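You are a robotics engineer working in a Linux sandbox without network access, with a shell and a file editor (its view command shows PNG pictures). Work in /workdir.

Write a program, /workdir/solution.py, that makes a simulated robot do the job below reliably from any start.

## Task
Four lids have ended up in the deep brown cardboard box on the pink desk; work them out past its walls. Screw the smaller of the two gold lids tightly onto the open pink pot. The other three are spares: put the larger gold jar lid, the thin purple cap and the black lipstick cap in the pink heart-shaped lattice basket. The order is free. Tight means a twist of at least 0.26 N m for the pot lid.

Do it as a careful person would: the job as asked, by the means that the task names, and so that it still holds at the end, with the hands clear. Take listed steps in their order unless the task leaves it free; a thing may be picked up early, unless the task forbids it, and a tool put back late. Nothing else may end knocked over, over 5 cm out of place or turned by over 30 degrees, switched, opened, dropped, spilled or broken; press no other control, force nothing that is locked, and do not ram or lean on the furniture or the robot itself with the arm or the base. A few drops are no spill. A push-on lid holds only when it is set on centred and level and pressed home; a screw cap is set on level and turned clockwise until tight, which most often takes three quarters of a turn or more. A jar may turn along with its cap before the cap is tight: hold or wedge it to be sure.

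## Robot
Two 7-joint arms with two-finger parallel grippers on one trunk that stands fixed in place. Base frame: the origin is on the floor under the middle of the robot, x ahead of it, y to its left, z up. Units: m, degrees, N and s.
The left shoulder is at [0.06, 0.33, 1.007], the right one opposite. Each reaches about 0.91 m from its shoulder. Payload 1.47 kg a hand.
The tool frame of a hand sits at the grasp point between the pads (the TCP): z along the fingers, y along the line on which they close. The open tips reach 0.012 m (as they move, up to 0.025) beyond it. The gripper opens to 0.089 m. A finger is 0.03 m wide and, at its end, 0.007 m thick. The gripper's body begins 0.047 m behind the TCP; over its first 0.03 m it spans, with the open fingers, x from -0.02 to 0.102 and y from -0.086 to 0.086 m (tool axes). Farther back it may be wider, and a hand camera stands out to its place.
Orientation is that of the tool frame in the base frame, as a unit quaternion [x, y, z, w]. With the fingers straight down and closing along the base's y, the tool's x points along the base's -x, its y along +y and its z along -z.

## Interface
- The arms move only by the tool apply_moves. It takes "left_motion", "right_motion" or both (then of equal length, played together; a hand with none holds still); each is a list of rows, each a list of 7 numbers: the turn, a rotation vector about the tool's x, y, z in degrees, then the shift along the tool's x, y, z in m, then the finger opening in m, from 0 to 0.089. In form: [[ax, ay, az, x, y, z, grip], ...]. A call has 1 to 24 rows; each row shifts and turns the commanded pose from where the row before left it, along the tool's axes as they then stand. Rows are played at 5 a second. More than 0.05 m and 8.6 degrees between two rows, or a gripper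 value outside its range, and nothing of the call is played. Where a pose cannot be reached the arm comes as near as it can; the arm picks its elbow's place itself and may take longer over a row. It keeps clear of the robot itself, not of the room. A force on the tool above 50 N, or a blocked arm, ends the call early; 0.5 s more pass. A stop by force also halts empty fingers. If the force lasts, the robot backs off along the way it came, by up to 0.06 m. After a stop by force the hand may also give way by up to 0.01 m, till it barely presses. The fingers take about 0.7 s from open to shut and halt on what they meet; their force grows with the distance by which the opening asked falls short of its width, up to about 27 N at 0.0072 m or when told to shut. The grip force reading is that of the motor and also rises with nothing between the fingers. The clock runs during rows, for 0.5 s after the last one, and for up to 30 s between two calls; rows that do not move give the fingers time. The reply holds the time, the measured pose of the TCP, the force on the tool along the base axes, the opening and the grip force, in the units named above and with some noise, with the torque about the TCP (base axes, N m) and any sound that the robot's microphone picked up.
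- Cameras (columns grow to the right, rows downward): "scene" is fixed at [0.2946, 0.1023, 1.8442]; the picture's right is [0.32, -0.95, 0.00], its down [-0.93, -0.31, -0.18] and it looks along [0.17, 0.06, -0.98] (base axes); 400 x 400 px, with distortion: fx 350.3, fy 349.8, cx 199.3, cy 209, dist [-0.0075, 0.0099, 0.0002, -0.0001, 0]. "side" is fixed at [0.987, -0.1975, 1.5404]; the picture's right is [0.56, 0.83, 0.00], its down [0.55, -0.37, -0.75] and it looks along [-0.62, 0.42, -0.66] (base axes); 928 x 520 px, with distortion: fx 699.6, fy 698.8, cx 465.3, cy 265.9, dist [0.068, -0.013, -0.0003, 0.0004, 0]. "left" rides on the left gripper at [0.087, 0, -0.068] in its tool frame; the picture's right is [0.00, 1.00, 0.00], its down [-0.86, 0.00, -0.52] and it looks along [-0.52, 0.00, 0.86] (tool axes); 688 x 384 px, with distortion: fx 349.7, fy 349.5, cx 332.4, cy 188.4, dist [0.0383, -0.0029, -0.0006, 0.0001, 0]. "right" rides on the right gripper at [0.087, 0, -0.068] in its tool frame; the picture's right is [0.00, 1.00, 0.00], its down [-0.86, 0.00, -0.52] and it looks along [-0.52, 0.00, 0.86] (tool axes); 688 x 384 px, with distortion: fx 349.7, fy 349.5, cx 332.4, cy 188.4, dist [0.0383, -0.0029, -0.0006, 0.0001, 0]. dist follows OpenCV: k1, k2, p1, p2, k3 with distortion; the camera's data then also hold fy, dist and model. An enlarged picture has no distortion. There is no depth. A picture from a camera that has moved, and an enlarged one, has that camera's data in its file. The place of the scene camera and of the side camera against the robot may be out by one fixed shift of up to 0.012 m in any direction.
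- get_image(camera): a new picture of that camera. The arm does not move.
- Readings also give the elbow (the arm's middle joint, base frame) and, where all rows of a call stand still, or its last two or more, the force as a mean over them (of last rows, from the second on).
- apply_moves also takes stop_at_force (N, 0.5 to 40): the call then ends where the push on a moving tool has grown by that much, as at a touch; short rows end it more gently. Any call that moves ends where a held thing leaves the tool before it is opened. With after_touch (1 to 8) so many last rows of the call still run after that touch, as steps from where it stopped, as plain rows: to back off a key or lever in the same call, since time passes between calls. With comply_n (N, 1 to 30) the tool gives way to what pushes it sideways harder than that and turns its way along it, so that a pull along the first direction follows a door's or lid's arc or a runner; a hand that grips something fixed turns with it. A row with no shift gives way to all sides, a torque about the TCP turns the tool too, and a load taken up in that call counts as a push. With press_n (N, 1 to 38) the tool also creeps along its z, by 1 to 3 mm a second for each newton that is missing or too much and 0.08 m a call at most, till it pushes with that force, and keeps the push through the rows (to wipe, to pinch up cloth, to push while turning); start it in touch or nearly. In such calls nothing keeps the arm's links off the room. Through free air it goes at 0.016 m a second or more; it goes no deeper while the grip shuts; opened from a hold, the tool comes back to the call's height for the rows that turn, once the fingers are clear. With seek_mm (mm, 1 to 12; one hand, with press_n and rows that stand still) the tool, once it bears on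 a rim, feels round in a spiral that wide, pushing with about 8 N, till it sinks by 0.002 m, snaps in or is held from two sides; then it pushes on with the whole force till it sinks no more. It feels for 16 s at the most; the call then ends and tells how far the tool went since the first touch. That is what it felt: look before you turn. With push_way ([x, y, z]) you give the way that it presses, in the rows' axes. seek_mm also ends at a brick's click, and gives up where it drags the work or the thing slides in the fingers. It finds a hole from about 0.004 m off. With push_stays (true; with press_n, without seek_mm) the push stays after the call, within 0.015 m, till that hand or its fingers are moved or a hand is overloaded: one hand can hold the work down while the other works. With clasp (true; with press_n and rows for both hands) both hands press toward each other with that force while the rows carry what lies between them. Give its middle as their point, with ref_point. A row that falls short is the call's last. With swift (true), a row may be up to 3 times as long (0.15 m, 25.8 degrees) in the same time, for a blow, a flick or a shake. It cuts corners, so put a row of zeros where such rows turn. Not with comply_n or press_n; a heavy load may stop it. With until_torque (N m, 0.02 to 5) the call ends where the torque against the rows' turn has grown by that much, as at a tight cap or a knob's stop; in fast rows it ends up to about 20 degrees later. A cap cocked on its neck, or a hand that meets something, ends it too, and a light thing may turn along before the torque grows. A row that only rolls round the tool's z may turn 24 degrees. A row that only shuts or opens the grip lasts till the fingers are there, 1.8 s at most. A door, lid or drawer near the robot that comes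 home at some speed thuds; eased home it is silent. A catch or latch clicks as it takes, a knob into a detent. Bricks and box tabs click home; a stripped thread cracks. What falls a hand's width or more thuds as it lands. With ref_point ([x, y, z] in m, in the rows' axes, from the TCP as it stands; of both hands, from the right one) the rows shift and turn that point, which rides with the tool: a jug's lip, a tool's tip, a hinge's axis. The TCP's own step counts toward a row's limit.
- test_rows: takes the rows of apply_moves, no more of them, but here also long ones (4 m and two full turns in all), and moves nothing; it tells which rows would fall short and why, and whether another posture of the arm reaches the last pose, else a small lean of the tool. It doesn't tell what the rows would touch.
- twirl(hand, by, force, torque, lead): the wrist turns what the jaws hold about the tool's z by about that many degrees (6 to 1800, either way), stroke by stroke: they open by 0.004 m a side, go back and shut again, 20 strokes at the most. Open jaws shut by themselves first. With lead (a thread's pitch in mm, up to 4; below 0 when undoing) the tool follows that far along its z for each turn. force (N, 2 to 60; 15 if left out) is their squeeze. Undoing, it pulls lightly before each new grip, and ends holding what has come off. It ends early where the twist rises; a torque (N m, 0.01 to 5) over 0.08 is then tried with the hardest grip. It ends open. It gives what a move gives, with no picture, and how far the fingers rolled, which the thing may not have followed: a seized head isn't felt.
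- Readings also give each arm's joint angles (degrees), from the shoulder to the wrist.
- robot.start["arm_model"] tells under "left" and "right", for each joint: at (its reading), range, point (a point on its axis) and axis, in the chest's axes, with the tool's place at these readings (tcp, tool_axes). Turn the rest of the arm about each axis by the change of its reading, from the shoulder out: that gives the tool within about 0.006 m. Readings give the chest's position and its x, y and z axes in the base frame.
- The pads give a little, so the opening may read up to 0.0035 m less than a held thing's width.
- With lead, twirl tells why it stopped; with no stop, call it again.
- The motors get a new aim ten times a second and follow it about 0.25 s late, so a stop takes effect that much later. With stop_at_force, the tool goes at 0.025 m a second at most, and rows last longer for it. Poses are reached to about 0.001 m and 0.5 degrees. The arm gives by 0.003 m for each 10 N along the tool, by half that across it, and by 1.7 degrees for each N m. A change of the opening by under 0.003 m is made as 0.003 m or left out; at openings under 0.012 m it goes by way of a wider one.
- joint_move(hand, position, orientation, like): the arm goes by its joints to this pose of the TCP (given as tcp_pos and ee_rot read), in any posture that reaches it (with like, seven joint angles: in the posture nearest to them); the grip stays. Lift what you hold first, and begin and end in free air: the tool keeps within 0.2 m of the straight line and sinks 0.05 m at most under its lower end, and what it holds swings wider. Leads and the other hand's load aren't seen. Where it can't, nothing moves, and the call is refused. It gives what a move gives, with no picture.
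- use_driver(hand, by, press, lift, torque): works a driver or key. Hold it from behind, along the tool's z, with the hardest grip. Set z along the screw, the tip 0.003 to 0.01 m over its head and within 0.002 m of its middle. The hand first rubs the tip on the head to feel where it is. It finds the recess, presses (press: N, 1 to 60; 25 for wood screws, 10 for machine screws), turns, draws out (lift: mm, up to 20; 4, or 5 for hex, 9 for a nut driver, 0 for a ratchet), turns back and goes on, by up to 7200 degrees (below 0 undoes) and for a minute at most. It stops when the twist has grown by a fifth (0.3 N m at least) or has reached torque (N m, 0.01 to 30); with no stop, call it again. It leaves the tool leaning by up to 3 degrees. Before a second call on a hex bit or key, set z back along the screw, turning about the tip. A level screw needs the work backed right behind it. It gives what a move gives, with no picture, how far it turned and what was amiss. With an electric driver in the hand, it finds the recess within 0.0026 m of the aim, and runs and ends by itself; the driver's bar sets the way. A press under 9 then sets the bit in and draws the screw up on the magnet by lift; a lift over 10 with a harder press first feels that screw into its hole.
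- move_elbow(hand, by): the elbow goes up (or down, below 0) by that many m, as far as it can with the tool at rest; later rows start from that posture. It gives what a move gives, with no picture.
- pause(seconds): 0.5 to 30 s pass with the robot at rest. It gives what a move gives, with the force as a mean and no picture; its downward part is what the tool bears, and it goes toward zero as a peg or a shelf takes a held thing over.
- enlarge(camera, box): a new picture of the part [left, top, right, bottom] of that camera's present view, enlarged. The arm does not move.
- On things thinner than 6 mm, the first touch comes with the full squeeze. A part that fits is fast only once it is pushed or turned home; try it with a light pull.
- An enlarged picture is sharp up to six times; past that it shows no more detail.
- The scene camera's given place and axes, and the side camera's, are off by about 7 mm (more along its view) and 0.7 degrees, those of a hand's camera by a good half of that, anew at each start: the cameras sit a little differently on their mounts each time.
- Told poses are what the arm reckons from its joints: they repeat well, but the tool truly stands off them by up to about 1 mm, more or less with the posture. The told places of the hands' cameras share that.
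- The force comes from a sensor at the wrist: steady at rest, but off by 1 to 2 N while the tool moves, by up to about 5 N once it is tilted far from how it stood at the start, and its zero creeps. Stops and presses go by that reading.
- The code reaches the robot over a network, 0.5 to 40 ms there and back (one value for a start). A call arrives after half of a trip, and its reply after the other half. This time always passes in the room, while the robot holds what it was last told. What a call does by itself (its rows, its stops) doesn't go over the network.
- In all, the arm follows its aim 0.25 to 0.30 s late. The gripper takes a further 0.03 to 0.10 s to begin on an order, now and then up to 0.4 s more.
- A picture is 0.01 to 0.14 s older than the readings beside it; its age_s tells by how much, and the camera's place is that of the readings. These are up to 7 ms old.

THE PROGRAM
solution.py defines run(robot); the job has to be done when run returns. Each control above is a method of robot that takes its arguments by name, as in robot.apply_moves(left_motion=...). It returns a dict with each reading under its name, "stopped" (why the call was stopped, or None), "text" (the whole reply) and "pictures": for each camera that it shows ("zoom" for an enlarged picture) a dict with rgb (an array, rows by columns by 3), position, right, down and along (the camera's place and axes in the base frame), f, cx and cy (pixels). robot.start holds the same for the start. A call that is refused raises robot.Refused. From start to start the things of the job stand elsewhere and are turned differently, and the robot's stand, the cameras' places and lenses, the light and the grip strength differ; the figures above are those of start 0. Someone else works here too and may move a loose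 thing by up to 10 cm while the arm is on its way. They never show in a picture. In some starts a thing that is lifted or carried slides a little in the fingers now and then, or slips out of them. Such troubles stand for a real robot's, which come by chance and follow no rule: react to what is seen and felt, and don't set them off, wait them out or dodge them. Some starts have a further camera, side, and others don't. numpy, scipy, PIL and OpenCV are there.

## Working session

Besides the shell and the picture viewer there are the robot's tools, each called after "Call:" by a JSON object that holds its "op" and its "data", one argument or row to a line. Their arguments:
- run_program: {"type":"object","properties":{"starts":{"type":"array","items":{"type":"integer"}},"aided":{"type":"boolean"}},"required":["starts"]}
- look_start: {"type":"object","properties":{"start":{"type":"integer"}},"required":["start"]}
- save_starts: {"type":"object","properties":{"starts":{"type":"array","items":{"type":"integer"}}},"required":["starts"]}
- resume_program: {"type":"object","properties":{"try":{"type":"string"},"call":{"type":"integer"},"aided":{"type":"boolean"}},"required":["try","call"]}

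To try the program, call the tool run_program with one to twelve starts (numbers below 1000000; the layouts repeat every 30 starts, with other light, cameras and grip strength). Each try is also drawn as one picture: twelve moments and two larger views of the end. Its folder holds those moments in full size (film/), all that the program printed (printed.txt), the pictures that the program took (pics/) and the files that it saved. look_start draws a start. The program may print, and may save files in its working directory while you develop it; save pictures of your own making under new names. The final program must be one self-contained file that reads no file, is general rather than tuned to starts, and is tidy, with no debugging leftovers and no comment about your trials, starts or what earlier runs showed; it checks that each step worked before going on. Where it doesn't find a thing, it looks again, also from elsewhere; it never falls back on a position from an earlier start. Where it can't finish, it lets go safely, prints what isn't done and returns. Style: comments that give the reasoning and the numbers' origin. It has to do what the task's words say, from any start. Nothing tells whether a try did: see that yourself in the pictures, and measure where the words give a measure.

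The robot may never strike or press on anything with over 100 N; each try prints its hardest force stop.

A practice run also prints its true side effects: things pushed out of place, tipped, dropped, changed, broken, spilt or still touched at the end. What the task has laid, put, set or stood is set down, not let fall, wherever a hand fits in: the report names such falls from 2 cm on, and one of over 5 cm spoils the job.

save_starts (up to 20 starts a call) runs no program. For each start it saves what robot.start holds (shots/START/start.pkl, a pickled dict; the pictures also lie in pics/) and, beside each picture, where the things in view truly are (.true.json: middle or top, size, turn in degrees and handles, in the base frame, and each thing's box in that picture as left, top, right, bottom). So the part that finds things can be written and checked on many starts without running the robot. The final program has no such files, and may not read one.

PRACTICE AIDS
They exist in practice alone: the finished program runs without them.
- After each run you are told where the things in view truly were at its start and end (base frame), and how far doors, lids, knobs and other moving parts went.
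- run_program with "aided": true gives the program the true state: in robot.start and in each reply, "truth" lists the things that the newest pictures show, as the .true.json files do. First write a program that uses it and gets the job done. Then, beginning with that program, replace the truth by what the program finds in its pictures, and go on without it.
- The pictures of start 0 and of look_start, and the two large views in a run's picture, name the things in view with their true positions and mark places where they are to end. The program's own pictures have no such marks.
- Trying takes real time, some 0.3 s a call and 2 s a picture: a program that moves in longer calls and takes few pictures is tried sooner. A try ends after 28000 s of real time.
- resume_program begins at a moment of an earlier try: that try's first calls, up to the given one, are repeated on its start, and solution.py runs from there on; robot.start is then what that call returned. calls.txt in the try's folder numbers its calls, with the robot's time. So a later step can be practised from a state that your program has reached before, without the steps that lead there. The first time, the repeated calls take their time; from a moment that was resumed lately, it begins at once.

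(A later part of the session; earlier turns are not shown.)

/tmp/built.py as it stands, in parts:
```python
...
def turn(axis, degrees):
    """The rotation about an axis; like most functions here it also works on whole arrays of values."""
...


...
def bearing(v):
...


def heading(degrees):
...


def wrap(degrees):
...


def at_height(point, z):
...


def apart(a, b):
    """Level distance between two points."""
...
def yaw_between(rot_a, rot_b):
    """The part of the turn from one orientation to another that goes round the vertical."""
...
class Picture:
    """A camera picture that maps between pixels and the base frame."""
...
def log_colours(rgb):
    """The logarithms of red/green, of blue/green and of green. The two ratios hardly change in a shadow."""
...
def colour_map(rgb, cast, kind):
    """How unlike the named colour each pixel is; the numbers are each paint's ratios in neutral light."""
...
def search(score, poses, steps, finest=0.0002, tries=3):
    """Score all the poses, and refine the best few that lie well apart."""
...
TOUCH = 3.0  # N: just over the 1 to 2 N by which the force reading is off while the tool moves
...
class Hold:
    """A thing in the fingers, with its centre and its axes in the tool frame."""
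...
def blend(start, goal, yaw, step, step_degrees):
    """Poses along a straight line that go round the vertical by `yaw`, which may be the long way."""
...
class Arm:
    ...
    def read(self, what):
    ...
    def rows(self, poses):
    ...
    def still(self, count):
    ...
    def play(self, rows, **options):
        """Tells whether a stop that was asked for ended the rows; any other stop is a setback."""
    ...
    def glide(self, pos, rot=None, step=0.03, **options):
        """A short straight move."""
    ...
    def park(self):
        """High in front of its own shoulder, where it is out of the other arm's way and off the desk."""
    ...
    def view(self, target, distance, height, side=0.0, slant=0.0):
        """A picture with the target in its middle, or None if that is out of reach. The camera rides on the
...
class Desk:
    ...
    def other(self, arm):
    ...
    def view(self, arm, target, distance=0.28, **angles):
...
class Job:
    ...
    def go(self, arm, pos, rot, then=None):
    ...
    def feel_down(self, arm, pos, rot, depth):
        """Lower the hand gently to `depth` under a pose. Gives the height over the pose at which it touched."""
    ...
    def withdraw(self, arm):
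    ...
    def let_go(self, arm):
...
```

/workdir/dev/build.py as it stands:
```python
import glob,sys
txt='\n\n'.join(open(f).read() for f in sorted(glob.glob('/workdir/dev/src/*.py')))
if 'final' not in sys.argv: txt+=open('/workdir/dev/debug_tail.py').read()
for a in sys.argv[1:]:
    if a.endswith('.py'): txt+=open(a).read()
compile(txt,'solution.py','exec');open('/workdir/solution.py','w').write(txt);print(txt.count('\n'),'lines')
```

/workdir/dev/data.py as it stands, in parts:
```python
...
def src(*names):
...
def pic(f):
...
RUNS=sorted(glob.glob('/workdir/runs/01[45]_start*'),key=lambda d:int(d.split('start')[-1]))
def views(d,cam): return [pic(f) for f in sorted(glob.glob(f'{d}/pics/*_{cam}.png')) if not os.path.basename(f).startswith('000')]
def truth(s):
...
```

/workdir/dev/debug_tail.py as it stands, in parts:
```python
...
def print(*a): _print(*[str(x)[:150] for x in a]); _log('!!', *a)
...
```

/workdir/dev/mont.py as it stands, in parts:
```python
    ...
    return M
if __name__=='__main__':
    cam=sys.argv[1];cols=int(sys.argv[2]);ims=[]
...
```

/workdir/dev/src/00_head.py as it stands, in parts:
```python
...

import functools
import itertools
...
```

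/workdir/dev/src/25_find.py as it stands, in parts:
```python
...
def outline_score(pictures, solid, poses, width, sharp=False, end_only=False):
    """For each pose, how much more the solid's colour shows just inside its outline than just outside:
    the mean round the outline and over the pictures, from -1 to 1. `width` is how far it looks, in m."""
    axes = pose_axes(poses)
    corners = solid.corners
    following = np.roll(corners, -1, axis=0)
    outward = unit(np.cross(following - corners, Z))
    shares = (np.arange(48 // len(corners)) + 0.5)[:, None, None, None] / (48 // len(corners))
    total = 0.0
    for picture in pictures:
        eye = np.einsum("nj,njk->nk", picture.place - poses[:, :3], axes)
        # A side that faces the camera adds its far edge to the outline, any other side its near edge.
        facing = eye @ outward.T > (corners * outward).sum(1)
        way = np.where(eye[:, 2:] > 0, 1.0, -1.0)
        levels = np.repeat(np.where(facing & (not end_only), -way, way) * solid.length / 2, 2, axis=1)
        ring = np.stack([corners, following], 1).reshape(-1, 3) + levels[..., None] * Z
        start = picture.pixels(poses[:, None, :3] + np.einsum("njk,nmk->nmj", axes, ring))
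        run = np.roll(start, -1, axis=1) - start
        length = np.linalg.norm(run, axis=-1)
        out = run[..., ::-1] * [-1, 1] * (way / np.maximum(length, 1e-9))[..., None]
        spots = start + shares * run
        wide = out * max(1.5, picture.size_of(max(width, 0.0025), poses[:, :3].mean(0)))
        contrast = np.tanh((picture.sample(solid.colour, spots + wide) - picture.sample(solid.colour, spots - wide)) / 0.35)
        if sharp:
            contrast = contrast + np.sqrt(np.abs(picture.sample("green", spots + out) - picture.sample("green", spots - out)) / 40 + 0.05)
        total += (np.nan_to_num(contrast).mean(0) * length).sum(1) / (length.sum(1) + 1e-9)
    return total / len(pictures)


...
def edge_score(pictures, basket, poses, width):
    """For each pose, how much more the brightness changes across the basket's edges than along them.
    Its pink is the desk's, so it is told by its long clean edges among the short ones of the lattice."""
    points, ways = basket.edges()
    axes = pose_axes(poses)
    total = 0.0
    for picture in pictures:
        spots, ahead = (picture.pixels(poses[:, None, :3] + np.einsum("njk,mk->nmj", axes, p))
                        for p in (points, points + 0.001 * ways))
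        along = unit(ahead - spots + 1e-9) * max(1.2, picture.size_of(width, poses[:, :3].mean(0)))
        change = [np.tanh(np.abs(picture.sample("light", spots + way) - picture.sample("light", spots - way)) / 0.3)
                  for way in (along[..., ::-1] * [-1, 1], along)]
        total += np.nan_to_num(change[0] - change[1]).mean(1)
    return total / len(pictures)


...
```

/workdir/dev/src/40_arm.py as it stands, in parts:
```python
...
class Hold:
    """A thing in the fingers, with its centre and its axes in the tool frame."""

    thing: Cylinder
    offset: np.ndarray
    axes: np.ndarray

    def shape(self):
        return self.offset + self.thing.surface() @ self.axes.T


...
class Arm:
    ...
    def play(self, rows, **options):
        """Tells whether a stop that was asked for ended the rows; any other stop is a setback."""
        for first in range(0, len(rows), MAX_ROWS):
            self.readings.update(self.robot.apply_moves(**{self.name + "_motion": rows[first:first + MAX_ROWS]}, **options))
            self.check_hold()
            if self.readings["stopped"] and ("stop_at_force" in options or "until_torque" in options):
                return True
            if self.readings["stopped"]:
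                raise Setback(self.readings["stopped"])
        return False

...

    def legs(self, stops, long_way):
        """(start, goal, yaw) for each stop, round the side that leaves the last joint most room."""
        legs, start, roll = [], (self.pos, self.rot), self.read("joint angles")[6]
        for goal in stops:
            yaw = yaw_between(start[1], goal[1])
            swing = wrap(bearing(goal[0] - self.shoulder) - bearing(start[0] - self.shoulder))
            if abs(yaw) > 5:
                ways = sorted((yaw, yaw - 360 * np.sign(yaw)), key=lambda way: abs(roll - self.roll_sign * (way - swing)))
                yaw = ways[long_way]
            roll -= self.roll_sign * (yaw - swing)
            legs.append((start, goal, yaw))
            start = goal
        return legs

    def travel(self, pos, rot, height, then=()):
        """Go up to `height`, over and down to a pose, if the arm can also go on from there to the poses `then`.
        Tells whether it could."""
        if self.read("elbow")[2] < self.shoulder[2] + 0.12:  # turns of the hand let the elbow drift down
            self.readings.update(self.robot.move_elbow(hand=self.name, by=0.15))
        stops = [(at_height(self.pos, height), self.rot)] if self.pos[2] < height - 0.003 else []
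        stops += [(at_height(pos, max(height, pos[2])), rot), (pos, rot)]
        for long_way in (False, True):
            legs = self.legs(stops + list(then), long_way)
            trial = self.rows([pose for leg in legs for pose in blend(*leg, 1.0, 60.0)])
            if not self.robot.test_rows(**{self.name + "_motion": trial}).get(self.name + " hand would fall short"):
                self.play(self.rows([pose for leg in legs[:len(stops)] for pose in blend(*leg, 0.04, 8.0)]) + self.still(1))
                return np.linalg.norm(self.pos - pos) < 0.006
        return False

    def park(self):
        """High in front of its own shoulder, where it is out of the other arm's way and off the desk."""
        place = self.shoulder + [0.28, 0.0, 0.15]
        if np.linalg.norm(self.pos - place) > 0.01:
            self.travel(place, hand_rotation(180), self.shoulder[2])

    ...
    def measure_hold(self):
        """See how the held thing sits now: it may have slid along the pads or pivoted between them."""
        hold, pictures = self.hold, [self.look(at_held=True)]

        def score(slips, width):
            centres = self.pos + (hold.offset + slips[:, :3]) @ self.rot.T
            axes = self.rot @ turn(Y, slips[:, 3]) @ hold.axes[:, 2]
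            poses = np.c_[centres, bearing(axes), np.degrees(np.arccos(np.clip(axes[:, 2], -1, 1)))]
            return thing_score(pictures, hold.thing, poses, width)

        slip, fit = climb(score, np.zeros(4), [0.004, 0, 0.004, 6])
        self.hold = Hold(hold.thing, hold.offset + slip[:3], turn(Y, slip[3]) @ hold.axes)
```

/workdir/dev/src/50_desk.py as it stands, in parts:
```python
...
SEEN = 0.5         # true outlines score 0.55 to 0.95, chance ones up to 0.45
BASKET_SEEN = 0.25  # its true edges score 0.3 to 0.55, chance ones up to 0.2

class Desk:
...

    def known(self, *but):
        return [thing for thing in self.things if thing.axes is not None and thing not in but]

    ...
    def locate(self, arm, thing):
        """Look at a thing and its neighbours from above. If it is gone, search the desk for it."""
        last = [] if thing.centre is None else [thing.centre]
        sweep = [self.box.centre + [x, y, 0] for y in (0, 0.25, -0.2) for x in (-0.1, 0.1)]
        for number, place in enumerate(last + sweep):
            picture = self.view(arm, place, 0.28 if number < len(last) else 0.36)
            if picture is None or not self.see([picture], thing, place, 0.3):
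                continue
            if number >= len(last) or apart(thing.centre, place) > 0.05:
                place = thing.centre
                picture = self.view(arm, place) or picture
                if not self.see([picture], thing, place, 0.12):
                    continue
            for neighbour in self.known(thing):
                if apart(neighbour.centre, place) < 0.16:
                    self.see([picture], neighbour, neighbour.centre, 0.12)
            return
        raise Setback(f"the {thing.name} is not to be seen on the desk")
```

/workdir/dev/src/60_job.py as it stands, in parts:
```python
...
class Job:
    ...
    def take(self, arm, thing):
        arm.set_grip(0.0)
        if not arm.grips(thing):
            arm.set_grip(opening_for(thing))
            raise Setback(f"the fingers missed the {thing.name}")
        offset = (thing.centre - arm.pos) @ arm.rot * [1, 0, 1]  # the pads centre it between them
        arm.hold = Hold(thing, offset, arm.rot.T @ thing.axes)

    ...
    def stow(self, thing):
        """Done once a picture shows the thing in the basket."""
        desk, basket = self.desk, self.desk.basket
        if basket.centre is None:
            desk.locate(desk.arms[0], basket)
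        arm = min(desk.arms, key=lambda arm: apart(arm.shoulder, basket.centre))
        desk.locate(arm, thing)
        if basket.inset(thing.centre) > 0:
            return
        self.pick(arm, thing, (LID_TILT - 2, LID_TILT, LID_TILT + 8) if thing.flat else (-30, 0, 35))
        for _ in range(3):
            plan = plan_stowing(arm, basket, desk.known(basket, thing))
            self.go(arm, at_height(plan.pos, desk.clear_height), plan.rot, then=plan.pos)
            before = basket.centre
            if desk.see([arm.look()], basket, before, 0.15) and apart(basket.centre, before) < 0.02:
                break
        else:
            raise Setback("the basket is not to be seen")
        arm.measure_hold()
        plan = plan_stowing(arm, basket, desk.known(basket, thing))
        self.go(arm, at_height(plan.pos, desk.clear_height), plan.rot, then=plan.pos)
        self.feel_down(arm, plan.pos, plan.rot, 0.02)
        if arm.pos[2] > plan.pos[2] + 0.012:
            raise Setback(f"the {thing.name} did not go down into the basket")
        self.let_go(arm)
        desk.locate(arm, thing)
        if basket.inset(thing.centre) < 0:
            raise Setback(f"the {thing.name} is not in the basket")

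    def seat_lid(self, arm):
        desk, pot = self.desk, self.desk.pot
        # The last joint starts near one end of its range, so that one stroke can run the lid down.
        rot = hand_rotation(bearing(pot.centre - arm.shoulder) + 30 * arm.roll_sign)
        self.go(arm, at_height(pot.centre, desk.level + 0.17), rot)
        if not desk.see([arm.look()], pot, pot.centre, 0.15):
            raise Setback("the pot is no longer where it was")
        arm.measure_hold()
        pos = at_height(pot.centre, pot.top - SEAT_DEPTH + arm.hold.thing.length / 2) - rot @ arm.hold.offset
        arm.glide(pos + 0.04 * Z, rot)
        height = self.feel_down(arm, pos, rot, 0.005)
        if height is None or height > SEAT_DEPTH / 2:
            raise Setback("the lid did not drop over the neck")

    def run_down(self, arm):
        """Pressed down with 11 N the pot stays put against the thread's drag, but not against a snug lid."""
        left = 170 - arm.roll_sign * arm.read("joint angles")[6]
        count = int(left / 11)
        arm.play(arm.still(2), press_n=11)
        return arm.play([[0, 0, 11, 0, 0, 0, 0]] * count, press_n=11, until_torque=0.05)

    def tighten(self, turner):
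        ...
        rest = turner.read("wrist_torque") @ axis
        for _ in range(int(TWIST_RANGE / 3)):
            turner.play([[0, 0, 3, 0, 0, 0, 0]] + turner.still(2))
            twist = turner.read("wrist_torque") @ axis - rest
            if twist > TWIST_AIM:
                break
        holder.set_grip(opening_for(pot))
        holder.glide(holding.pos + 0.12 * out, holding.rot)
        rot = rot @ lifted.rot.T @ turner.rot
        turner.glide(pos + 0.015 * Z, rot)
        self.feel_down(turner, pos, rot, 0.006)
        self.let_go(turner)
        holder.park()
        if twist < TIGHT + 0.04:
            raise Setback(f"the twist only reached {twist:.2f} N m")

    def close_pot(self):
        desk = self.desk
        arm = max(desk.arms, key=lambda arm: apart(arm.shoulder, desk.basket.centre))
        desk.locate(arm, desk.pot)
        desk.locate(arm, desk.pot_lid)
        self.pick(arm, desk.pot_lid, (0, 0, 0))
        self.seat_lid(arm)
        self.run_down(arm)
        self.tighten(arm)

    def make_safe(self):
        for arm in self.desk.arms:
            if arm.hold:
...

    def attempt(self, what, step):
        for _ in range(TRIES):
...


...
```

```bash
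cd /workdir; cat > dev/ed.py <<'E'
def ed(name,*pairs):
    import glob
    p=glob.glob(f'/workdir/dev/src/{name}*')[0] if name[0].isdigit() else name;s=open(p).read()
    for a,b in zip(pairs[::2],pairs[1::2]):
        if isinstance(a,tuple):
            i=s.index(a[0]);j=s.index(a[1],i) if a[1] else len(s);s=s[:i]+b+s[j:]
        else:
            assert s.count(a)==1,(s.count(a),a);s=s.replace(a,b)
    open(p,'w').write(s)
E
python3 - <<'E'
import sys;sys.path.insert(0,'dev');from ed import ed
ed('00','import functools','import contextlib\nimport functools')
ed('25',"total += (np.nan_to_num(contrast).mean(0) * length).sum(1) / (length.sum(1) + 1e-9)",
 "shown = np.maximum((np.isfinite(contrast).mean(0) * length).sum(1), 0.7 * length.sum(1) + 1e-9)\n        total += (np.nan_to_num(contrast).mean(0) * length).sum(1) / shown",
 "total += np.nan_to_num(change[0] - change[1]).mean(1)",
 "contrast = change[0] - change[1]\n        total += np.nansum(contrast, axis=1) / np.maximum(np.isfinite(contrast).sum(1), 0.7 * len(points))")
ed('40','''    axes: np.ndarray

    def shape''','''    axes: np.ndarray
    origin: tuple = None  # the tool pose at which it was taken

    def shape''',
'''            if self.readings["stopped"] and ("stop_at_force" in options or "until_torque" in options):
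                return True
''','''            if "asked" in (self.readings["stopped"] or ""):
                return True
''',
('    def legs','    def travel'),'''    def roll(self, pos, rot):
        """About what the last joint reads at a pose: 0 with the camera on the hand's far side."""
        return self.roll_sign * wrap(bearing(pos - self.shoulder) - bearing(rot[:, 1]) - 90)

    def legs(self, stops):
        """(start, goal, yaw) for each stop. Past 150 degrees either way the arm spares its last joint by
        swinging the elbow: inward at the upper end, outward and into the room at the lower one. So each
        turn goes the way round that keeps the joint between -155 and 205 degrees."""
        start, joint = (self.pos, self.rot), self.read("joint angles")[6]
        legs, roll = [], joint + wrap(self.roll(*start) - joint)
        for goal in stops:
            yaw, new_roll = yaw_between(start[1], goal[1]), 25 + wrap(self.roll(*goal) - 25)
            swing = wrap(bearing(goal[0] - self.shoulder) - bearing(start[0] - self.shoulder))
            if abs(yaw) > 1:
                yaw += wrap(swing - self.roll_sign * (new_roll - roll) - yaw) * 0 + 360 * round((swing - self.roll_sign * (new_roll - roll) - yaw) / 360)
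            legs.append((start, goal, yaw))
            start, roll = goal, roll + self.roll_sign * (swing - yaw)
        return legs

'''.replace("wrap(swing - self.roll_sign * (new_roll - roll) - yaw) * 0 + ",""),
('        if self.read("elbow")[2]','    def park'),'''        elbow = self.read("elbow") - self.shoulder
        outward = elbow @ heading(bearing(self.pos - self.shoulder) + 90) * np.sign(self.shoulder[1])
        if outward > 0.1 or elbow[2] < 0.05:  # turns of the hand let the elbow drift
            self.readings.update(self.robot.move_elbow(hand=self.name, by=0.15))
        stops = [(at_height(self.pos, height), self.rot)] if self.pos[2] < height - 0.003 else []
        stops += [(at_height(pos, max(height, pos[2])), rot), (pos, rot)]
        legs = self.legs(stops + list(then))
        trial = self.rows([pose for leg in legs for pose in blend(*leg, 1.0, 60.0)])
        if self.robot.test_rows(**{self.name + "_motion": trial}).get(self.name + " hand would fall short"):
            return False
        self.play(self.rows([pose for leg in legs[:len(stops)] for pose in blend(*leg, 0.04, 8.0)]) + self.still(1))
        return np.linalg.norm(self.pos - pos) < 0.006

''',
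"[0.28, 0.0, 0.15]","[0.28, 0.0, 0.19]",
"        self.hold = Hold(hold.thing, hold.offset + slip[:3], turn(Y, slip[3]) @ hold.axes)\n","        self.hold = Hold(hold.thing, hold.offset + slip[:3], turn(Y, slip[3]) @ hold.axes, hold.origin)\n        return fit\n")
ed('50',"BASKET_SEEN = 0.25  # its true edges score 0.3 to 0.55, chance ones up to 0.2","BASKET_SEEN = 0.3  # its true edges score 0.35 to 0.55, chance ones up to 0.25",
"for y in (0, 0.25, -0.2) for x in (-0.1, 0.1)]","for y in (0.25, 0, -0.2) for x in (0.1, -0.1)]",
"picture = self.view(arm, place, 0.28 if number < len(last) else 0.36)","picture = self.view(arm, place) if number < len(last) else self.view(self.nearest(place), place, 0.36)",
'''    def known(''','''    def nearest(self, point):
        return min(self.arms, key=lambda arm: apart(arm.shoulder, point))

    def known(''')
ed('60',"arm.hold = Hold(thing, offset, arm.rot.T @ thing.axes)","arm.hold = Hold(thing, offset, arm.rot.T @ thing.axes, (arm.pos, arm.rot))",
"arm = min(desk.arms, key=lambda arm: apart(arm.shoulder, basket.centre))","arm = desk.nearest(basket.centre)",
"arm = max(desk.arms, key=lambda arm: apart(arm.shoulder, desk.basket.centre))","arm = desk.other(desk.nearest(desk.basket.centre))",
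"+ 30 * arm.roll_sign)","- 35)","left = 170 -","left = 165 -",
('    def make_safe','    def attempt'),'''    def put_back(self, arm):
        pos, rot = arm.hold.origin
        if apart(arm.pos, pos) < 0.06:
            arm.glide(at_height(pos, max(arm.pos[2], pos[2] + 0.015)), rot)
        else:
            self.go(arm, at_height(pos, self.desk.level + 0.14), rot)
        self.feel_down(arm, pos, rot, 0.01)
        self.let_go(arm)

    def make_safe(self):
        """Set down what is held, if possible where it was taken from, and lift the hands."""
        troubles = (Setback, self.desk.robot.Refused)
        for arm in self.desk.arms:
            with contextlib.suppress(*troubles):
                if arm.hold:
                    self.put_back(arm)
            with contextlib.suppress(*troubles):
                if arm.hold:
                    arm.glide(at_height(arm.pos, self.desk.level), stop_at_force=TOUCH)
                    self.let_go(arm)
            with contextlib.suppress(*troubles):
                self.withdraw(arm)

''',
('        rot = rot @ lifted.rot.T','        holder.park()'),'''        turner.hold.origin = (pos, rot @ lifted.rot.T @ turner.rot)
        self.put_back(turner)
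''')
E
cat > dev/lg.py <<'E'
import sys,glob,re
# lg.py RUN START [from-regex] [mode]: mode s = no moves except stops
d=glob.glob(f'/workdir/runs/{int(sys.argv[1]):03d}_start{sys.argv[2]}')[0];L=open(d+'/log.txt').read().split('\n')
pat=sys.argv[3] if len(sys.argv)>3 else '> stow';mode=sys.argv[4] if len(sys.argv)>4 else 's';n=int(sys.argv[5]) if len(sys.argv)>5 else 999
i=next((k for k,l in enumerate(L) if re.search(pat,l)),0);out=[]
for l in L[i:]:
    if ' image ' in l: continue
    if mode!='a':
        if l.startswith('  #') and not re.search('STOP|test|REFUSED|move_|sound|heard',l): continue
        m=re.search(r'see .* score ([\d.]+) (ERR \[(.*?)\])?',l)
        if m and float(m[1])>.5 and (not m[2] or max(abs(float(x)) for x in m[3].split()[:2])<2.05): continue
        if re.match('> (hover|take|let_go|locate)',l): continue
    l=re.sub(r'stopped in row \d+ \(\w+ hand\): ','',l).replace("the force on the tool changed by as much as was asked",'touch');l=re.sub('; the commanded.*','',l)
    l=re.sub(r"\{'stop_at_force': (.*?)\}",r'sf',l);l=re.sub(r' +',' ',l).replace(', ',',')
    if mode!='a': l=re.sub(r' T\[.*?\]','',l)
    out.append(l[:200])
print('\n'.join(out[:n]))
E
python3 dev/build.py
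```

```text
1347 lines
```

Call:
{"op": "run_program", "data": {
  "starts": [0],
  "aided": true
}}

```text
start 0: the program ran to its end; ended at 815 s after 503 calls; force stops 0; side effects: none; picture: runs/017_start0/film.png
truly, at the start (base frame, m): rose balm pot middle [0.397, -0.086, 0.797], turned 96.0 degrees; jar lid middle [0.595, 0.07, 0.786], turned -90.0 degrees; lattice basket top [0.663, 0.387, 0.779], turned -90.0 degrees; lipstick cap middle [0.535, 0.02, 0.8], turned -90.0 degrees; marker cap middle [0.525, 0.08, 0.808], turned -90.0 degrees; gold hair clip middle [0.395, 0.232, 0.78], turned -2.0 degrees; finger ring middle [0.479, 0.251, 0.798], turned -79.0 degrees; finger ring middle [0.477, 0.282, 0.798], turned -84.0 degrees; finger ring middle [0.477, 0.313, 0.798], turned -93.0 degrees; finger ring middle [0.522, 0.257, 0.798], turned -82.0 degrees; finger ring middle [0.518, 0.284, 0.798], turned -81.0 degrees; finger ring middle [0.477, 0.344, 0.798], turned -94.0 degrees; finger ring middle [0.519, 0.314, 0.798], turned -80.0 degrees; finger ring middle [0.475, 0.371, 0.798], turned -78.0 degrees; ring tray middle [0.496, 0.329, 0.791], turned -87.0 degrees; finger ring middle [0.514, 0.347, 0.798], turned -79.0 degrees
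truly, at the end (base frame, m): rose balm pot middle [0.397, -0.086, 0.797], turned 96.0 degrees; jar lid middle [0.678, 0.401, 0.786], turned -28.0 degrees; lattice basket top [0.68, 0.384, 0.779], turned -85.0 degrees; lipstick cap middle [0.5, -0.01, 0.8], turned -98.0 degrees; marker cap middle [0.695, 0.346, 0.808], turned 72.0 degrees; finger ring middle [0.477, 0.313, 0.798], turned -93.0 degrees; finger ring middle [0.477, 0.344, 0.798], turned -94.0 degrees; finger ring middle [0.475, 0.371, 0.798], turned -78.0 degrees; finger ring middle [0.477, 0.282, 0.798], turned -84.0 degrees; finger ring middle [0.471, 0.402, 0.798], turned -88.0 degrees; finger ring middle [0.479, 0.251, 0.798], turned -79.0 degrees; gold hair clip middle [0.395, 0.232, 0.78], turned -2.0 degrees; finger ring middle [0.514, 0.347, 0.798], turned -79.0 degrees; finger ring middle [0.512, 0.372, 0.798], turned -92.0 degrees; finger ring middle [0.519, 0.314, 0.798], turned -80.0 degrees; finger ring middle [0.518, 0.284, 0.798], turned -81.0 degrees
truly, parts that move: pink desk upper left drawer slides from 0 (shut) to 220 (open) mm: 0 at the start, 0 to 0 on the way, 0 at the end; card terminal ok key slides from 0 (shut) to 3 (open) mm: -0 at the start, -0 to -0 on the way, -0 at the end; calculator seven key slides from 0 (shut) to 3 (open) mm: -0 at the start, -0 to -0 on the way, -0 at the end; calculator clear key slides from 0 (shut) to 3 (open) mm: -0 at the start, -0 to -0 on the way, -0 at the end; calculator one key slides from 0 (shut) to 3 (open) mm: -0 at the start, -0 to -0 on the way, -0 at the end; calculator four key slides from 0 (shut) to 3 (open) mm: -0 at the start, -0 to -0 on the way, -0 at the end; calculator zero key slides from 0 (shut) to 3 (open) mm: -0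 at the start, -0 to -0 on the way, -0 at the end; calculator two key slides from 0 (shut) to 3 (open) mm: -0 at the start, -0 to -0 on the way, -0 at the end
put the jar lid in the basket: the jar lid did not go down into the basket
put the jar lid in the basket: the jar lid slipped out of the fingers
put the jar lid in the basket: the jar lid is not to be seen on the desk
put the jar lid in the basket: the jar lid is not to be seen on the desk
put the jar lid in the basket: the jar lid is not to be seen on the desk
put the jar lid in the basket: the jar lid is not to be seen on the desk
NOT DONE: put the jar lid in the basket
put the lipstick cap in the basket: the lipstick cap has moved
put the lipstick cap in the basket: the lipstick cap has moved
put the lipstick cap in the basket: the lipstick cap is no longer where it was
put the lipstick cap in the basket: the lipstick cap is no longer where it was
put the lipstick cap in the basket: the fingers did not get down beside the lipstick cap
put the lipstick cap in the basket: the lipstick cap is no longer where it was
NOT DONE: put the lipstick cap in the basket
screw the lid onto the pot: the pot is no longer where it was
screw the lid onto the pot: the pot is no longer where it was
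screw the lid onto the pot: the pot is no longer where it was
screw the lid onto the pot: the pot is no longer where it was
screw the lid onto the pot: the pot is no longer where it was
screw the lid onto the pot: the pot is no longer where it was
NOT DONE: screw the lid onto the pot
```

```bash
cd /workdir; python3 dev/lg.py 17 0 '> pick' s 95
```

```text
> pick left jar lid 
 plan_grasp [0.5987 0.0723 0.8016] [211. 30. 0.] room 0.0031
> slide left jar lid 
 plan_shift [ 0.0107 -0.0148 0. ]
 plan_press [0.5924 0.0724 0.8161] [360. 0. 0.] room 0.0120
 #67 t103.9 apply l n12 sf p[0.5935,0.0723,0.8177] a[360. 0. 0.] F[-0.1,0.1,0.3] w0.0 g21.3 J7 -161.2 e[0.23 0.21 1.22] STOP touch
 level +0.0016 -> 0.7754
 plan_grasp [0.6107 0.0552 0.8034] [202. 31. 0.] room 0.0089
 #81 t131.0 apply l n12 sf p[0.6111,0.0554,0.7975] a[201. 32. 0.] F[0.0,-0.5,0.4] w0.0888 g0.2 J7 78.5 e[0.19 0.16 1.22] STOP touch
 level -0.0005 -> 0.7749
 plan_stowing [0.6547 0.399 0.8293] [ 0. -1. 3.] room 0.0026
 see basket [0.6644 0.3879 0.7749 0.25 0. ] score 0.39 ERR [ 1.4 0.9 -61.1] tilt 0 yaw -90.0
 hold jar lid [-0.0103 -0. 0.0131] -> [-0.0125 0. 0.0177] pivot 13.1 tilt 19.0 TRUE [-0.0103 -0.0008 0.0125] tilt 32 0.6409534173916644
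 plan_stowing [0.674 0.3993 0.8211] [ 6. -15. 8.] room -0.0020
 #92 t152.4 apply l n8 sf p[0.6742,0.3987,0.8742] a[ 6. -15. 8.] F[0.2,-0.3,0.1] w0.0817 g26.9 J7 161.2 e[0.24 0.23 1.22] STOP touch
!! put the jar lid in the basket: the jar lid did not go down into the basket
> make_safe 
> put_back left
 #97 t167.8 apply l n14 sf p[0.6106,0.0536,0.8017] a[202. 31. -0.] F[-0.2,-0.5,0.4] w0.0817 g26.0 J7 77.4 e[0.19 0.16 1.22] STOP touch
> stow jar lid
> pick left jar lid 
 plan_grasp [0.6088 0.0533 0.8027] [204. 30. 0.] room 0.0081
 #108 t187.2 apply l n12 sf p[0.6095,0.0523,0.7974] a[204. 30. 0.] F[-0.2,0.1,0.7] w0.0888 g0.3 J7 79.3 e[0.19 0.16 1.22] STOP touch
 level +0.0001 -> 0.7750
 plan_stowing [0.6536 0.3982 0.8287] [ 2. -0. 2.] room 0.0030
 #113 t194.8 apply l n24 p[0.6221,0.1476,1.0046] a[247. 22. 1.] F[0.2,-0.6,-0.2] w0.0 g21.7 J7 90.6 e[0.19 0.22 1.25] STOP the held thing left the tool
!! put the jar lid in the basket: the jar lid slipped out of the fingers
> make_safe 
> stow jar lid
> pick left jar lid 
 plan_grasp [0.5739 0.0242 0.8028] [137. 30. 0.] room 0.0011
> slide left jar lid 
 plan_shift [0.0351 0.0286 0. ]
 plan_press [0.5646 0.021 0.8173] [3. 0. 0.] room 0.0120
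 #127 t221.4 apply l n12 sf p[0.5653,0.0209,0.8177] a[ 3. -0. -0.] F[0.0,0.0,0.6] w0.0 g21.6 J7 -154.4 e[0.21 0.19 1.22] STOP touch
 level +0.0004 -> 0.7754
 see lipstick cap [ 0.4916 -0.0127 0.7904 54.75 90. ] score 0.44 ERR [-8.4 -2.7 -9.6] tilt 0 yaw -98.0
 plan_grasp [0.6142 0.0579 0.8038] [198. 37. 0.] room 0.0080
 #141 t249.7 apply l n12 sf p[0.6151,0.0574,0.7981] a[198. 37. 0.] F[-0.1,-0.7,0.6] w0.0888 g0.4 J7 85.3 e[0.18 0.15 1.21] STOP touch
 level -0.0006 -> 0.7749
 plan_stowing [0.6553 0.3993 0.8287] [360. -1. 6.] room 0.0029
 see basket [ 0.6824 0.3856 0.7749 184.375 0. ] score 0.40 ERR [ 1.4 0.6 -61.1] tilt 0 yaw -85.0
 hold jar lid [-0.0114 0. 0.0132] -> [-0.0177 0. 0.0234] pivot 8.4 tilt 30.0 TRUE [-0.0123 0.0003 0.0125] tilt 38 0.7052014488884326
 plan_stowing [0.6664 0.3962 0.8281] [3. 1. 8.] room -0.0000
 #153 t274.8 apply l n19 sf p[0.6672,0.3962,0.8293] a[4. 1. 8.] F[-0.3,-0.1,0.9] w0.0812 g26.7 J7 160.8 e[0.28 0.23 1.17] STOP touch
 see jar lid [0.7894 0.6707 0.7819 0. 0. ] score 0.23 ERR [111.4 269.7 -4.1] tilt 0 yaw -28.0
 see jar lid [ 0.6135 -0.0378 0.7859 0. 0. ] score 0.31 ERR [ -64.5 -438.8 -0.1] tilt 0 yaw -28.0
 see jar lid [ 0.6086 -0.0309 0.7859 0. 0. ] score 0.43 ERR [ -69.4 -431.9 -0.1] tilt 0 yaw -28.0
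 see jar lid [0.5366 0.1274 0.7859 0. 0. ] score 0.33 ERR [-141.4 -273.6 -0.1] tilt 0 yaw -28.0
 see jar lid [0.5202 0.127 0.7859 0. 0. ] score 0.34 ERR [-157.8 -274. -0.1] tilt 0 yaw -28.0
 see jar lid [0.4723 0.0776 0.7819 0. 0. ] score 0.36 ERR [-205.7 -323.4 -4.1] tilt 0 yaw -28.0
 see jar lid [ 0.5882 -0.0444 0.7859 0. 0. ] score 0.26 ERR [ -89.8 -445.4 -0.1] tilt 0 yaw -28.0
!! put the jar lid in the basket: the jar lid is not to be seen on the desk
> make_safe 
> stow jar lid
 see jar lid [0.6223 0.116 0.7859 0. 0. ] score 0.26 ERR [ -55.7 -285. -0.1] tilt 0 yaw -28.0
 see jar lid [ 0.6133 -0.0357 0.7859 0. 0. ] score 0.31 ERR [ -64.7 -436.7 -0.1] tilt 0 yaw -28.0
 see jar lid [ 0.6087 -0.0306 0.7859 0. 0. ] score 0.43 ERR [ -69.3 -431.6 -0.1] tilt 0 yaw -28.0
 see jar lid [0.5389 0.1264 0.7859 0. 0. ] score 0.30 ERR [-139.1 -274.6 -0.1] tilt 0 yaw -28.0
 see jar lid [0.5204 0.1272 0.7859 0. 0. ] score 0.33 ERR [-157.6 -273.8 -0.1] tilt 0 yaw -28.0
 see jar lid [0.4722 0.0776 0.7819 0. 0. ] score 0.37 ERR [-205.8 -323.4 -4.1] tilt 0 yaw -28.0
 see jar lid [ 0.5177 -0.0631 0.7859 0. 0. ] score 0.29 ERR [-160.3 -464.1 -0.1] tilt 0 yaw -28.0
!! put the jar lid in the basket: the jar lid is not to be seen on the desk
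> make_safe 
> stow jar lid
 see jar lid [0.6212 0.1147 0.7859 0. 0. ] score 0.26 ERR [ -56.8 -286.3 -0.1] tilt 0 yaw -28.0
 see jar lid [ 0.6127 -0.0369 0.7859 0. 0. ] score 0.31 ERR [ -65.3 -437.9 -0.1] tilt 0 yaw -28.0
 see jar lid [ 0.6084 -0.0306 0.7859 0. 0. ] score 0.44 ERR [ -69.6 -431.6 -0.1] tilt 0 yaw -28.0
 #216 t334.4 move_ l n0 {'by': 0.15} p[0.4318,0.2763,1.076] a[172. 31. -0.] F[-0.2,-0.5,-0.1] w0.0888 g0.0 J7 18.3 e[-0.08 0.44 1.24] 
 see jar lid [0.5358 0.127 0.7859 0. 0. ] score 0.30 ERR [-142.2 -274. -0.1] tilt 0 yaw -28.0
 see jar lid [0.5229 0.1274 0.7859 0. 0. ] score 0.34 ERR [-155.1 -273.6 -0.1] tilt 0 yaw -28.0
 see jar lid [0.4717 0.0787 0.7819 0. 0. ] score 0.36 ERR [-206.3 -322.3 -4.1] tilt 0 yaw -28.0
 see jar lid [ 0.5172 -0.0632 0.7859 0. 0. ] score 0.27 ERR [-160.8 -464.2 -0.1] tilt 0 yaw -28.0
!! put the jar lid in the basket: the jar lid is not to be seen on the desk
> make_safe 
> stow jar lid
 see jar lid [0.6221 0.1152 0.7859 0. 0. ] score 0.26 ERR [ -55.9 -285.8 -0.1] tilt 0 yaw -28.0
 see jar lid [0.7955 0.4475 0.7819 0. 0. ] score 0.29 ERR [117.5 46.5 -4.1] tilt 0 yaw -28.0
 see jar lid [ 0.6084 -0.0301 0.7859 0. 0. ] score 0.43 ERR [ -69.6 -431.1 -0.1] tilt 0 yaw -28.0
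 see jar lid [0.5354 0.1271 0.7859 0. 0. ] score 0.29 ERR [-142.6 -273.9 -0.1] tilt 0 yaw -28.0
 see jar lid [0.5208 0.1292 0.7859 0. 0. ] score 0.35 ERR [-157.2 -271.8 -0.1] tilt 0 yaw -28.0
 see jar lid [0.4722 0.078 0.7819 0. 0. ] score 0.36 ERR [-205.8 -323. -4.1] tilt 0 yaw -28.0
 see jar lid [ 0.5176 -0.0633 0.7859 0. 0. ] score 0.28 ERR [-160.4 -464.3 -0.1] tilt 0 yaw -28.0
!! put the jar lid in the basket: the jar lid is not to be seen on the desk
> make_safe 
!! NOT DONE: put the jar lid in the basket
> stow lipstick cap
> pick left lipstick cap 
 plan_grasp [ 0.5008 -0.0095 0.8309] [270. -0. 0.] room 0.0025
 see lipstick cap [ 0.5093 -0.0116 0.7899 57.375 90. ] score 0.52 ERR [ 9.3 -1.6 -10.1] tilt 0 yaw -98.0
!! put the lipstick cap in the basket: the lipstick cap has moved
> make_safe 
> stow lipstick cap
 see pot [ 0.4001 -0.0868 0.7969 0. 0. ] score 0.81 ERR [ 3.1 -0.8 -0.1] tilt 0 yaw 96.0
> pick left lipstick cap 
```

```bash
cd /workdir; cat > dev/pm.py <<'E'
import sys,glob,re,cv2,numpy as np,os
# pm.py RUN START n1 n2 ... : montage of the pictures of these calls
def files(d):
    out={}
    calls=[(int(m[1]),m[2]) for m in re.finditer(r'#(\d+) image (\w+)',open(d+'/log.txt').read())]
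    for cam in set(c for _,c in calls):
        fs=sorted([f for f in glob.glob(f'{d}/pics/*_{cam}.png') if not os.path.basename(f).startswith('000')],key=lambda f:int(os.path.basename(f).split('_')[0]))
        out.update(zip([n for n,c in calls if c==cam],fs))
    return out
if __name__=='__main__':
    d=glob.glob(f'/workdir/runs/{int(sys.argv[1]):03d}_start{sys.argv[2]}')[0];F=files(d);ims=[]
    for n in map(int,sys.argv[3:]):
        n=min(k for k in F if k>=n);im=cv2.resize(cv2.imread(F[n]),(688,384));cv2.putText(im,str(n),(5,20),0,.7,(0,255,0),2);ims.append(im)
    if len(ims)%2 and len(ims)>1: ims.append(0*ims[0])
    cv2.imwrite('/workdir/dev/m.png',ims[0] if len(ims)==1 else np.vstack([np.hstack(ims[i:i+2]) for i in range(0,len(ims),2)]))
E
grep -n -B1 -E "see (lipstick cap|pot) " runs/017_start0/log.txt | grep -A1 image | grep -v '^--' | paste - - | sed -E 's/ +/ /g' | cut -c1-170 | tail -22
```

```text
539- #360 image right	540: see pot lid [ 0.5758 -0.017 0.7866 0. 0. ] score 0.81 ERR [-0.2 -1. 0.6] tilt 0 yaw -89.0
551- #369 image right	552: see pot [ 0.5212 -0.2401 0.7978 0. 0. ] score 0.28 ERR [ 124.2 -154.1 0.8] tilt 0 yaw 96.0
566- #379 image right	567: see pot [ 0.3956 -0.0864 0.7978 0. 0. ] score 0.73 ERR [-1.4 -0.4 0.8] tilt 0 yaw 96.0
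571- #382 image right	572: see pot lid [ 0.574 -0.0168 0.7868 0. 0. ] score 0.73 ERR [-2. -0.8 0.8] tilt 0 yaw -97.0
579- #385 image right	580: see pot lid [ 0.5744 -0.0167 0.7868 0. 0. ] score 0.81 ERR [-1.6 -0.7 0.8] tilt 0 yaw -97.0
591- #394 image right	592: see pot [ 0.4254 -0.2001 0.7968 0. 0. ] score 0.25 ERR [ 28.4 -114.1 -0.2] tilt 0 yaw 96.0
606- #404 image right	607: see pot [ 0.3957 -0.0868 0.7968 0. 0. ] score 0.71 ERR [-1.3 -0.8 -0.2] tilt 0 yaw 96.0
611- #407 image right	612: see pot lid [ 0.5725 -0.0177 0.7858 0. 0. ] score 0.73 ERR [-1.5 -0.7 -0.2] tilt 0 yaw -97.0
619- #410 image right	620: see pot lid [ 0.5729 -0.0178 0.7858 0. 0. ] score 0.81 ERR [-1.1 -0.8 -0.2] tilt 0 yaw -97.0
631- #419 image right	632: see pot [ 0.5196 -0.2431 0.7971 0. 0. ] score 0.27 ERR [ 122.6 -157.1 0.1] tilt 0 yaw 96.0
646- #429 image right	647: see pot [ 0.3956 -0.0864 0.7971 0. 0. ] score 0.71 ERR [-1.4 -0.4 0.1] tilt 0 yaw 96.0
651- #432 image right	652: see pot lid [ 0.5719 -0.0195 0.7861 0. 0. ] score 0.74 ERR [-1.1 -0.5 0.1] tilt 0 yaw -98.0
659- #435 image right	660: see pot lid [ 0.5722 -0.0195 0.7861 0. 0. ] score 0.81 ERR [-0.8 -0.5 0.1] tilt 0 yaw -98.0
671- #444 image right	672: see pot [ 0.5219 -0.2441 0.7969 0. 0. ] score 0.27 ERR [ 124.9 -158.1 -0.1] tilt 0 yaw 96.0
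686- #454 image right	687: see pot [ 0.3957 -0.0866 0.7969 0. 0. ] score 0.72 ERR [-1.3 -0.6 -0.1] tilt 0 yaw 96.0
691- #457 image right	692: see pot lid [ 0.5714 -0.0195 0.7859 0. 0. ] score 0.73 ERR [-1.6 -0.5 -0.1] tilt 0 yaw -100.0
699- #460 image right	700: see pot lid [ 0.5714 -0.02 0.7859 0. 0. ] score 0.81 ERR [-1.6 -1. -0.1] tilt 0 yaw -100.0
711- #469 image right	712: see pot [ 0.4227 -0.2002 0.7967 0. 0. ] score 0.26 ERR [ 25.7 -114.3 -0.3] tilt 0 yaw 96.0
726- #479 image right	727: see pot [ 0.3957 -0.0866 0.7967 0. 0. ] score 0.71 ERR [-1.3 -0.6 -0.3] tilt 0 yaw 96.0
731- #482 image right	732: see pot lid [ 0.5704 -0.02 0.7857 0. 0. ] score 0.72 ERR [-1.6 -0. -0.3] tilt 0 yaw -100.0
739- #485 image right	740: see pot lid [ 0.5706 -0.0207 0.7857 0. 0. ] score 0.81 ERR [-1.4 -0.7 -0.3] tilt 0 yaw -100.0
751- #494 image right	752: see pot [ 0.5228 -0.2413 0.797 0. 0. ] score 0.27 ERR [ 125.8 -155.3 -0. ] tilt 0 yaw 96.0
```

```bash
cd /workdir; python3 dev/lg.py 17 0 '> stow.*lipstick' a 400 | grep -E "see lipstick|plan_grasp|!!|hold|stowing" | head -24; grep -B1 "see lipstick" runs/017_start0/log.txt | grep image | tr -d '\n'; python3 dev/pm.py 17 0 88 154 369 262
```

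```text
 see lipstick cap [ 0.5007 -0.0096 0.7999 0. 0. ] score 0.79 ERR [ 0.7 0.4 -0.1] tilt 0 yaw -98.0
 plan_grasp [ 0.5008 -0.0095 0.8309] [270. -0. 0.] room 0.0025
 see lipstick cap [ 0.5093 -0.0116 0.7899 57.375 90. ] score 0.52 ERR [ 9.3 -1.6 -10.1] tilt 0 yaw -98.0
!! put the lipstick cap in the basket: the lipstick cap has moved
 see lipstick cap [ 0.5012 -0.0092 0.7999 0. 0. ] score 0.83 ERR [ 1.2 0.8 -0.1] tilt 0 yaw -98.0
 plan_grasp [ 0.5012 -0.0093 0.8309] [270. 0. 0.] room 0.0023
 see lipstick cap [ 0.5103 -0.0156 0.7899 51.75 90. ] score 0.51 ERR [ 10.3 -5.6 -10.1] tilt 0 yaw -98.0
!! put the lipstick cap in the basket: the lipstick cap has moved
 see lipstick cap [ 0.5009 -0.0095 0.7999 0. 0. ] score 0.82 ERR [ 0.9 0.5 -0.1] tilt 0 yaw -98.0
 plan_grasp [ 0.5009 -0.0095 0.8309] [270. 0. 0.] room 0.0023
 see lipstick cap [ 0.5095 -0.0123 0.7899 57.375 90. ] score 0.49 ERR [ 9.5 -2.3 -10.1] tilt 0 yaw -98.0
!! put the lipstick cap in the basket: the lipstick cap is no longer where it was
 see lipstick cap [ 0.5009 -0.0094 0.7999 0. 0. ] score 0.77 ERR [ 0.9 0.6 -0.1] tilt 0 yaw -98.0
 plan_grasp [ 0.5009 -0.0094 0.8309] [270. -0. 0.] room 0.0024
 see lipstick cap [ 0.5097 -0.0141 0.7899 54.75 90. ] score 0.48 ERR [ 9.7 -4.1 -10.1] tilt 0 yaw -98.0
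!! put the lipstick cap in the basket: the lipstick cap is no longer where it was
 see lipstick cap [ 0.5008 -0.0094 0.7999 0. 0. ] score 0.78 ERR [ 0.8 0.6 -0.1] tilt 0 yaw -98.0
 plan_grasp [ 0.5008 -0.0095 0.8309] [90. -0. 0.] room 0.0024
 see lipstick cap [ 0.4979 -0.0093 0.7899 80.625 90. ] score 0.58 ERR [ -2.1 0.7 -10.1] tilt 0 yaw -98.0
!! put the lipstick cap in the basket: the fingers did not get down beside the lipstick cap
 see lipstick cap [ 0.5005 -0.0094 0.7999 0. 0. ] score 0.74 ERR [ 0.5 0.6 -0.1] tilt 0 yaw -98.0
 plan_grasp [ 0.5005 -0.0094 0.8309] [270. 0. 0.] room 0.0024
 see lipstick cap [ 0.5097 -0.0144 0.7899 56.25 90. ] score 0.49 ERR [ 9.7 -4.4 -10.1] tilt 0 yaw -98.0
!! put the lipstick cap in the basket: the lipstick cap is no longer where it was
  #260 image left  #264 image left  #268 image left  #272 image left  #276 image left  #280 image left  #284 image left  #288 image left  #292 image left  #295 image left  #303 image left  #307 image left
```

View /workdir/dev/m.png

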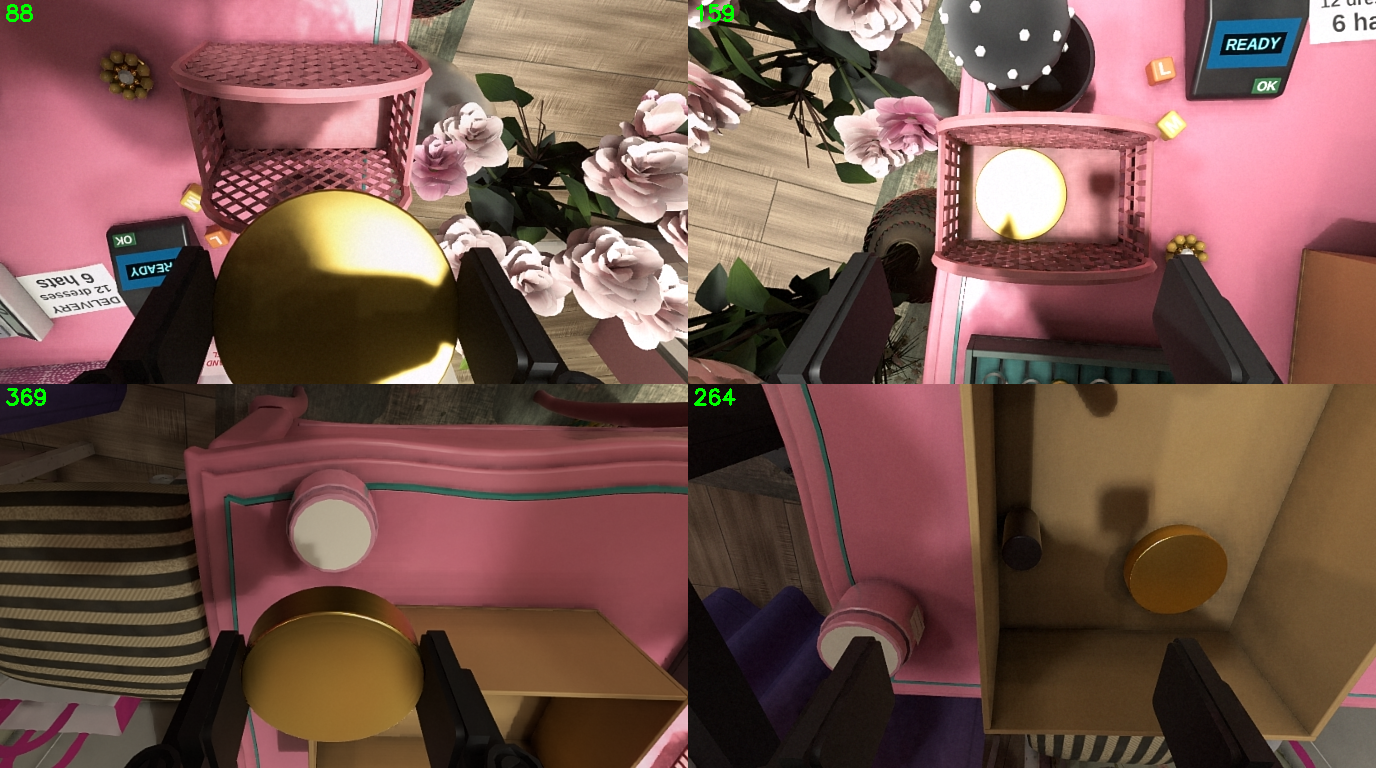

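```bash
cd /workdir; python3 - <<'E'
import sys;sys.path.insert(0,'dev')
from data import *;from pm import files
np.set_printoptions(suppress=True,linewidth=200,precision=2)
S=src();F=files('runs/017_start0')
for n,pts in((369,[(335,150),(315,165),(335,100),(420,150)]),(159,[(335,195),(295,195),(395,220),(370,235)]),(264,[(335,168),(332,135),(330,60),(370,150),(350,200),(430,125)])):
    p=S.Picture(pic(F[n]));r,b,g=S.log_colours(p.rgb);print(n,'cast',p.cast)
    for x,y in pts: print('  ',p.rgb[y-1:y+2,x-1:x+2].mean((0,1)).round(),np.array([r[y,x],b[y,x]])-p.cast,{k:round(float(S.colour_map(p.rgb,p.cast,k)[y,x]),2) for k in('white','gold','black')})
for cam in('left','right'): print(np.array([S.Picture(pic(F[n])).cast for n in sorted(F) if cam in F[n]][:30]).T)
E
```

```text
369 cast [ 0.09 -0.05]
   [180. 169. 147.] [-0.03 -0.08] {'white': 0.06, 'gold': 0.88, 'black': 0.62}
   [162. 150. 130.] [-0.02 -0.09] {'white': 0.05, 'gold': 0.91, 'black': 0.55}
   [162. 107. 111.] [0.31 0.09] {'white': 0.33, 'gold': 1.09, 'black': 0.39}
   [177.  95. 105.] [0.5  0.14] {'white': 0.53, 'gold': 1.14, 'black': 0.48}
159 cast [ 0.03 -0.02]
   [254. 253. 254.] [-0.02  0.02] {'white': 0.11, 'gold': 1.02, 'black': 0.84}
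   [255. 252. 254.] [-0.02  0.03] {'white': 0.12, 'gold': 1.03, 'black': 0.84}
   [248. 175. 177.] [0.31 0.03] {'white': 0.3, 'gold': 1.03, 'black': 0.64}
   [172. 115. 112.] [ 0.36 -0.  ] {'white': 0.34, 'gold': 1.0, 'black': 0.44}
264 cast [ 0.11 -0.01]
   [18. 11.  9.] [ 0.25 -0.09] {'white': 1.06, 'gold': 0.91, 'black': 0.15}
   [20. 11.  5.] [ 0.3 -0.4] {'white': 1.1, 'gold': 0.6, 'black': 0.43}
   [45. 29. 15.] [ 0.26 -0.5 ] {'white': 0.82, 'gold': 0.5, 'black': 0.52}
   [86. 66. 42.] [ 0.13 -0.39] {'white': 0.44, 'gold': 0.61, 'black': 0.4}
   [46. 31. 16.] [ 0.23 -0.5 ] {'white': 0.78, 'gold': 0.5, 'black': 0.51}
   [63. 42. 22.] [ 0.25 -0.52] {'white': 0.7, 'gold': 0.48, 'black': 0.54}
[[ 0.03  0.04  0.01  0.04  0.05  0.02  0.06  0.04  0.04  0.03  0.02 -0.02  0.02  0.02  0.02  0.02  0.02  0.05  0.01  0.01 -0.02  0.03  0.02  0.01  0.03  0.04  0.05  0.03  0.04  0.02]
 [ 0.02  0.03  0.02  0.01  0.01  0.03 -0.    0.02 -0.02  0.02  0.03  0.02  0.03  0.01  0.01  0.02  0.03  0.01  0.02  0.03  0.02  0.04  0.    0.01 -0.02  0.02  0.01  0.02  0.   -0.01]]
[[ 0.02  0.03  0.03  0.04  0.03  0.02  0.04  0.03  0.05  0.03  0.05  0.03  0.05  0.03  0.05  0.06  0.03  0.02  0.03  0.06  0.09  0.07  0.03  0.07  0.09  0.07  0.03  0.08  0.09  0.06]
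 [-0.01 -0.01 -0.   -0.01 -0.   -0.01 -0.04 -0.   -0.05 -0.   -0.05 -0.   -0.05 -0.   -0.05 -0.04 -0.   -0.01 -0.01 -0.   -0.05 -0.04 -0.01 -0.   -0.05 -0.04 -0.01 -0.   -0.05 -0.04]]
```

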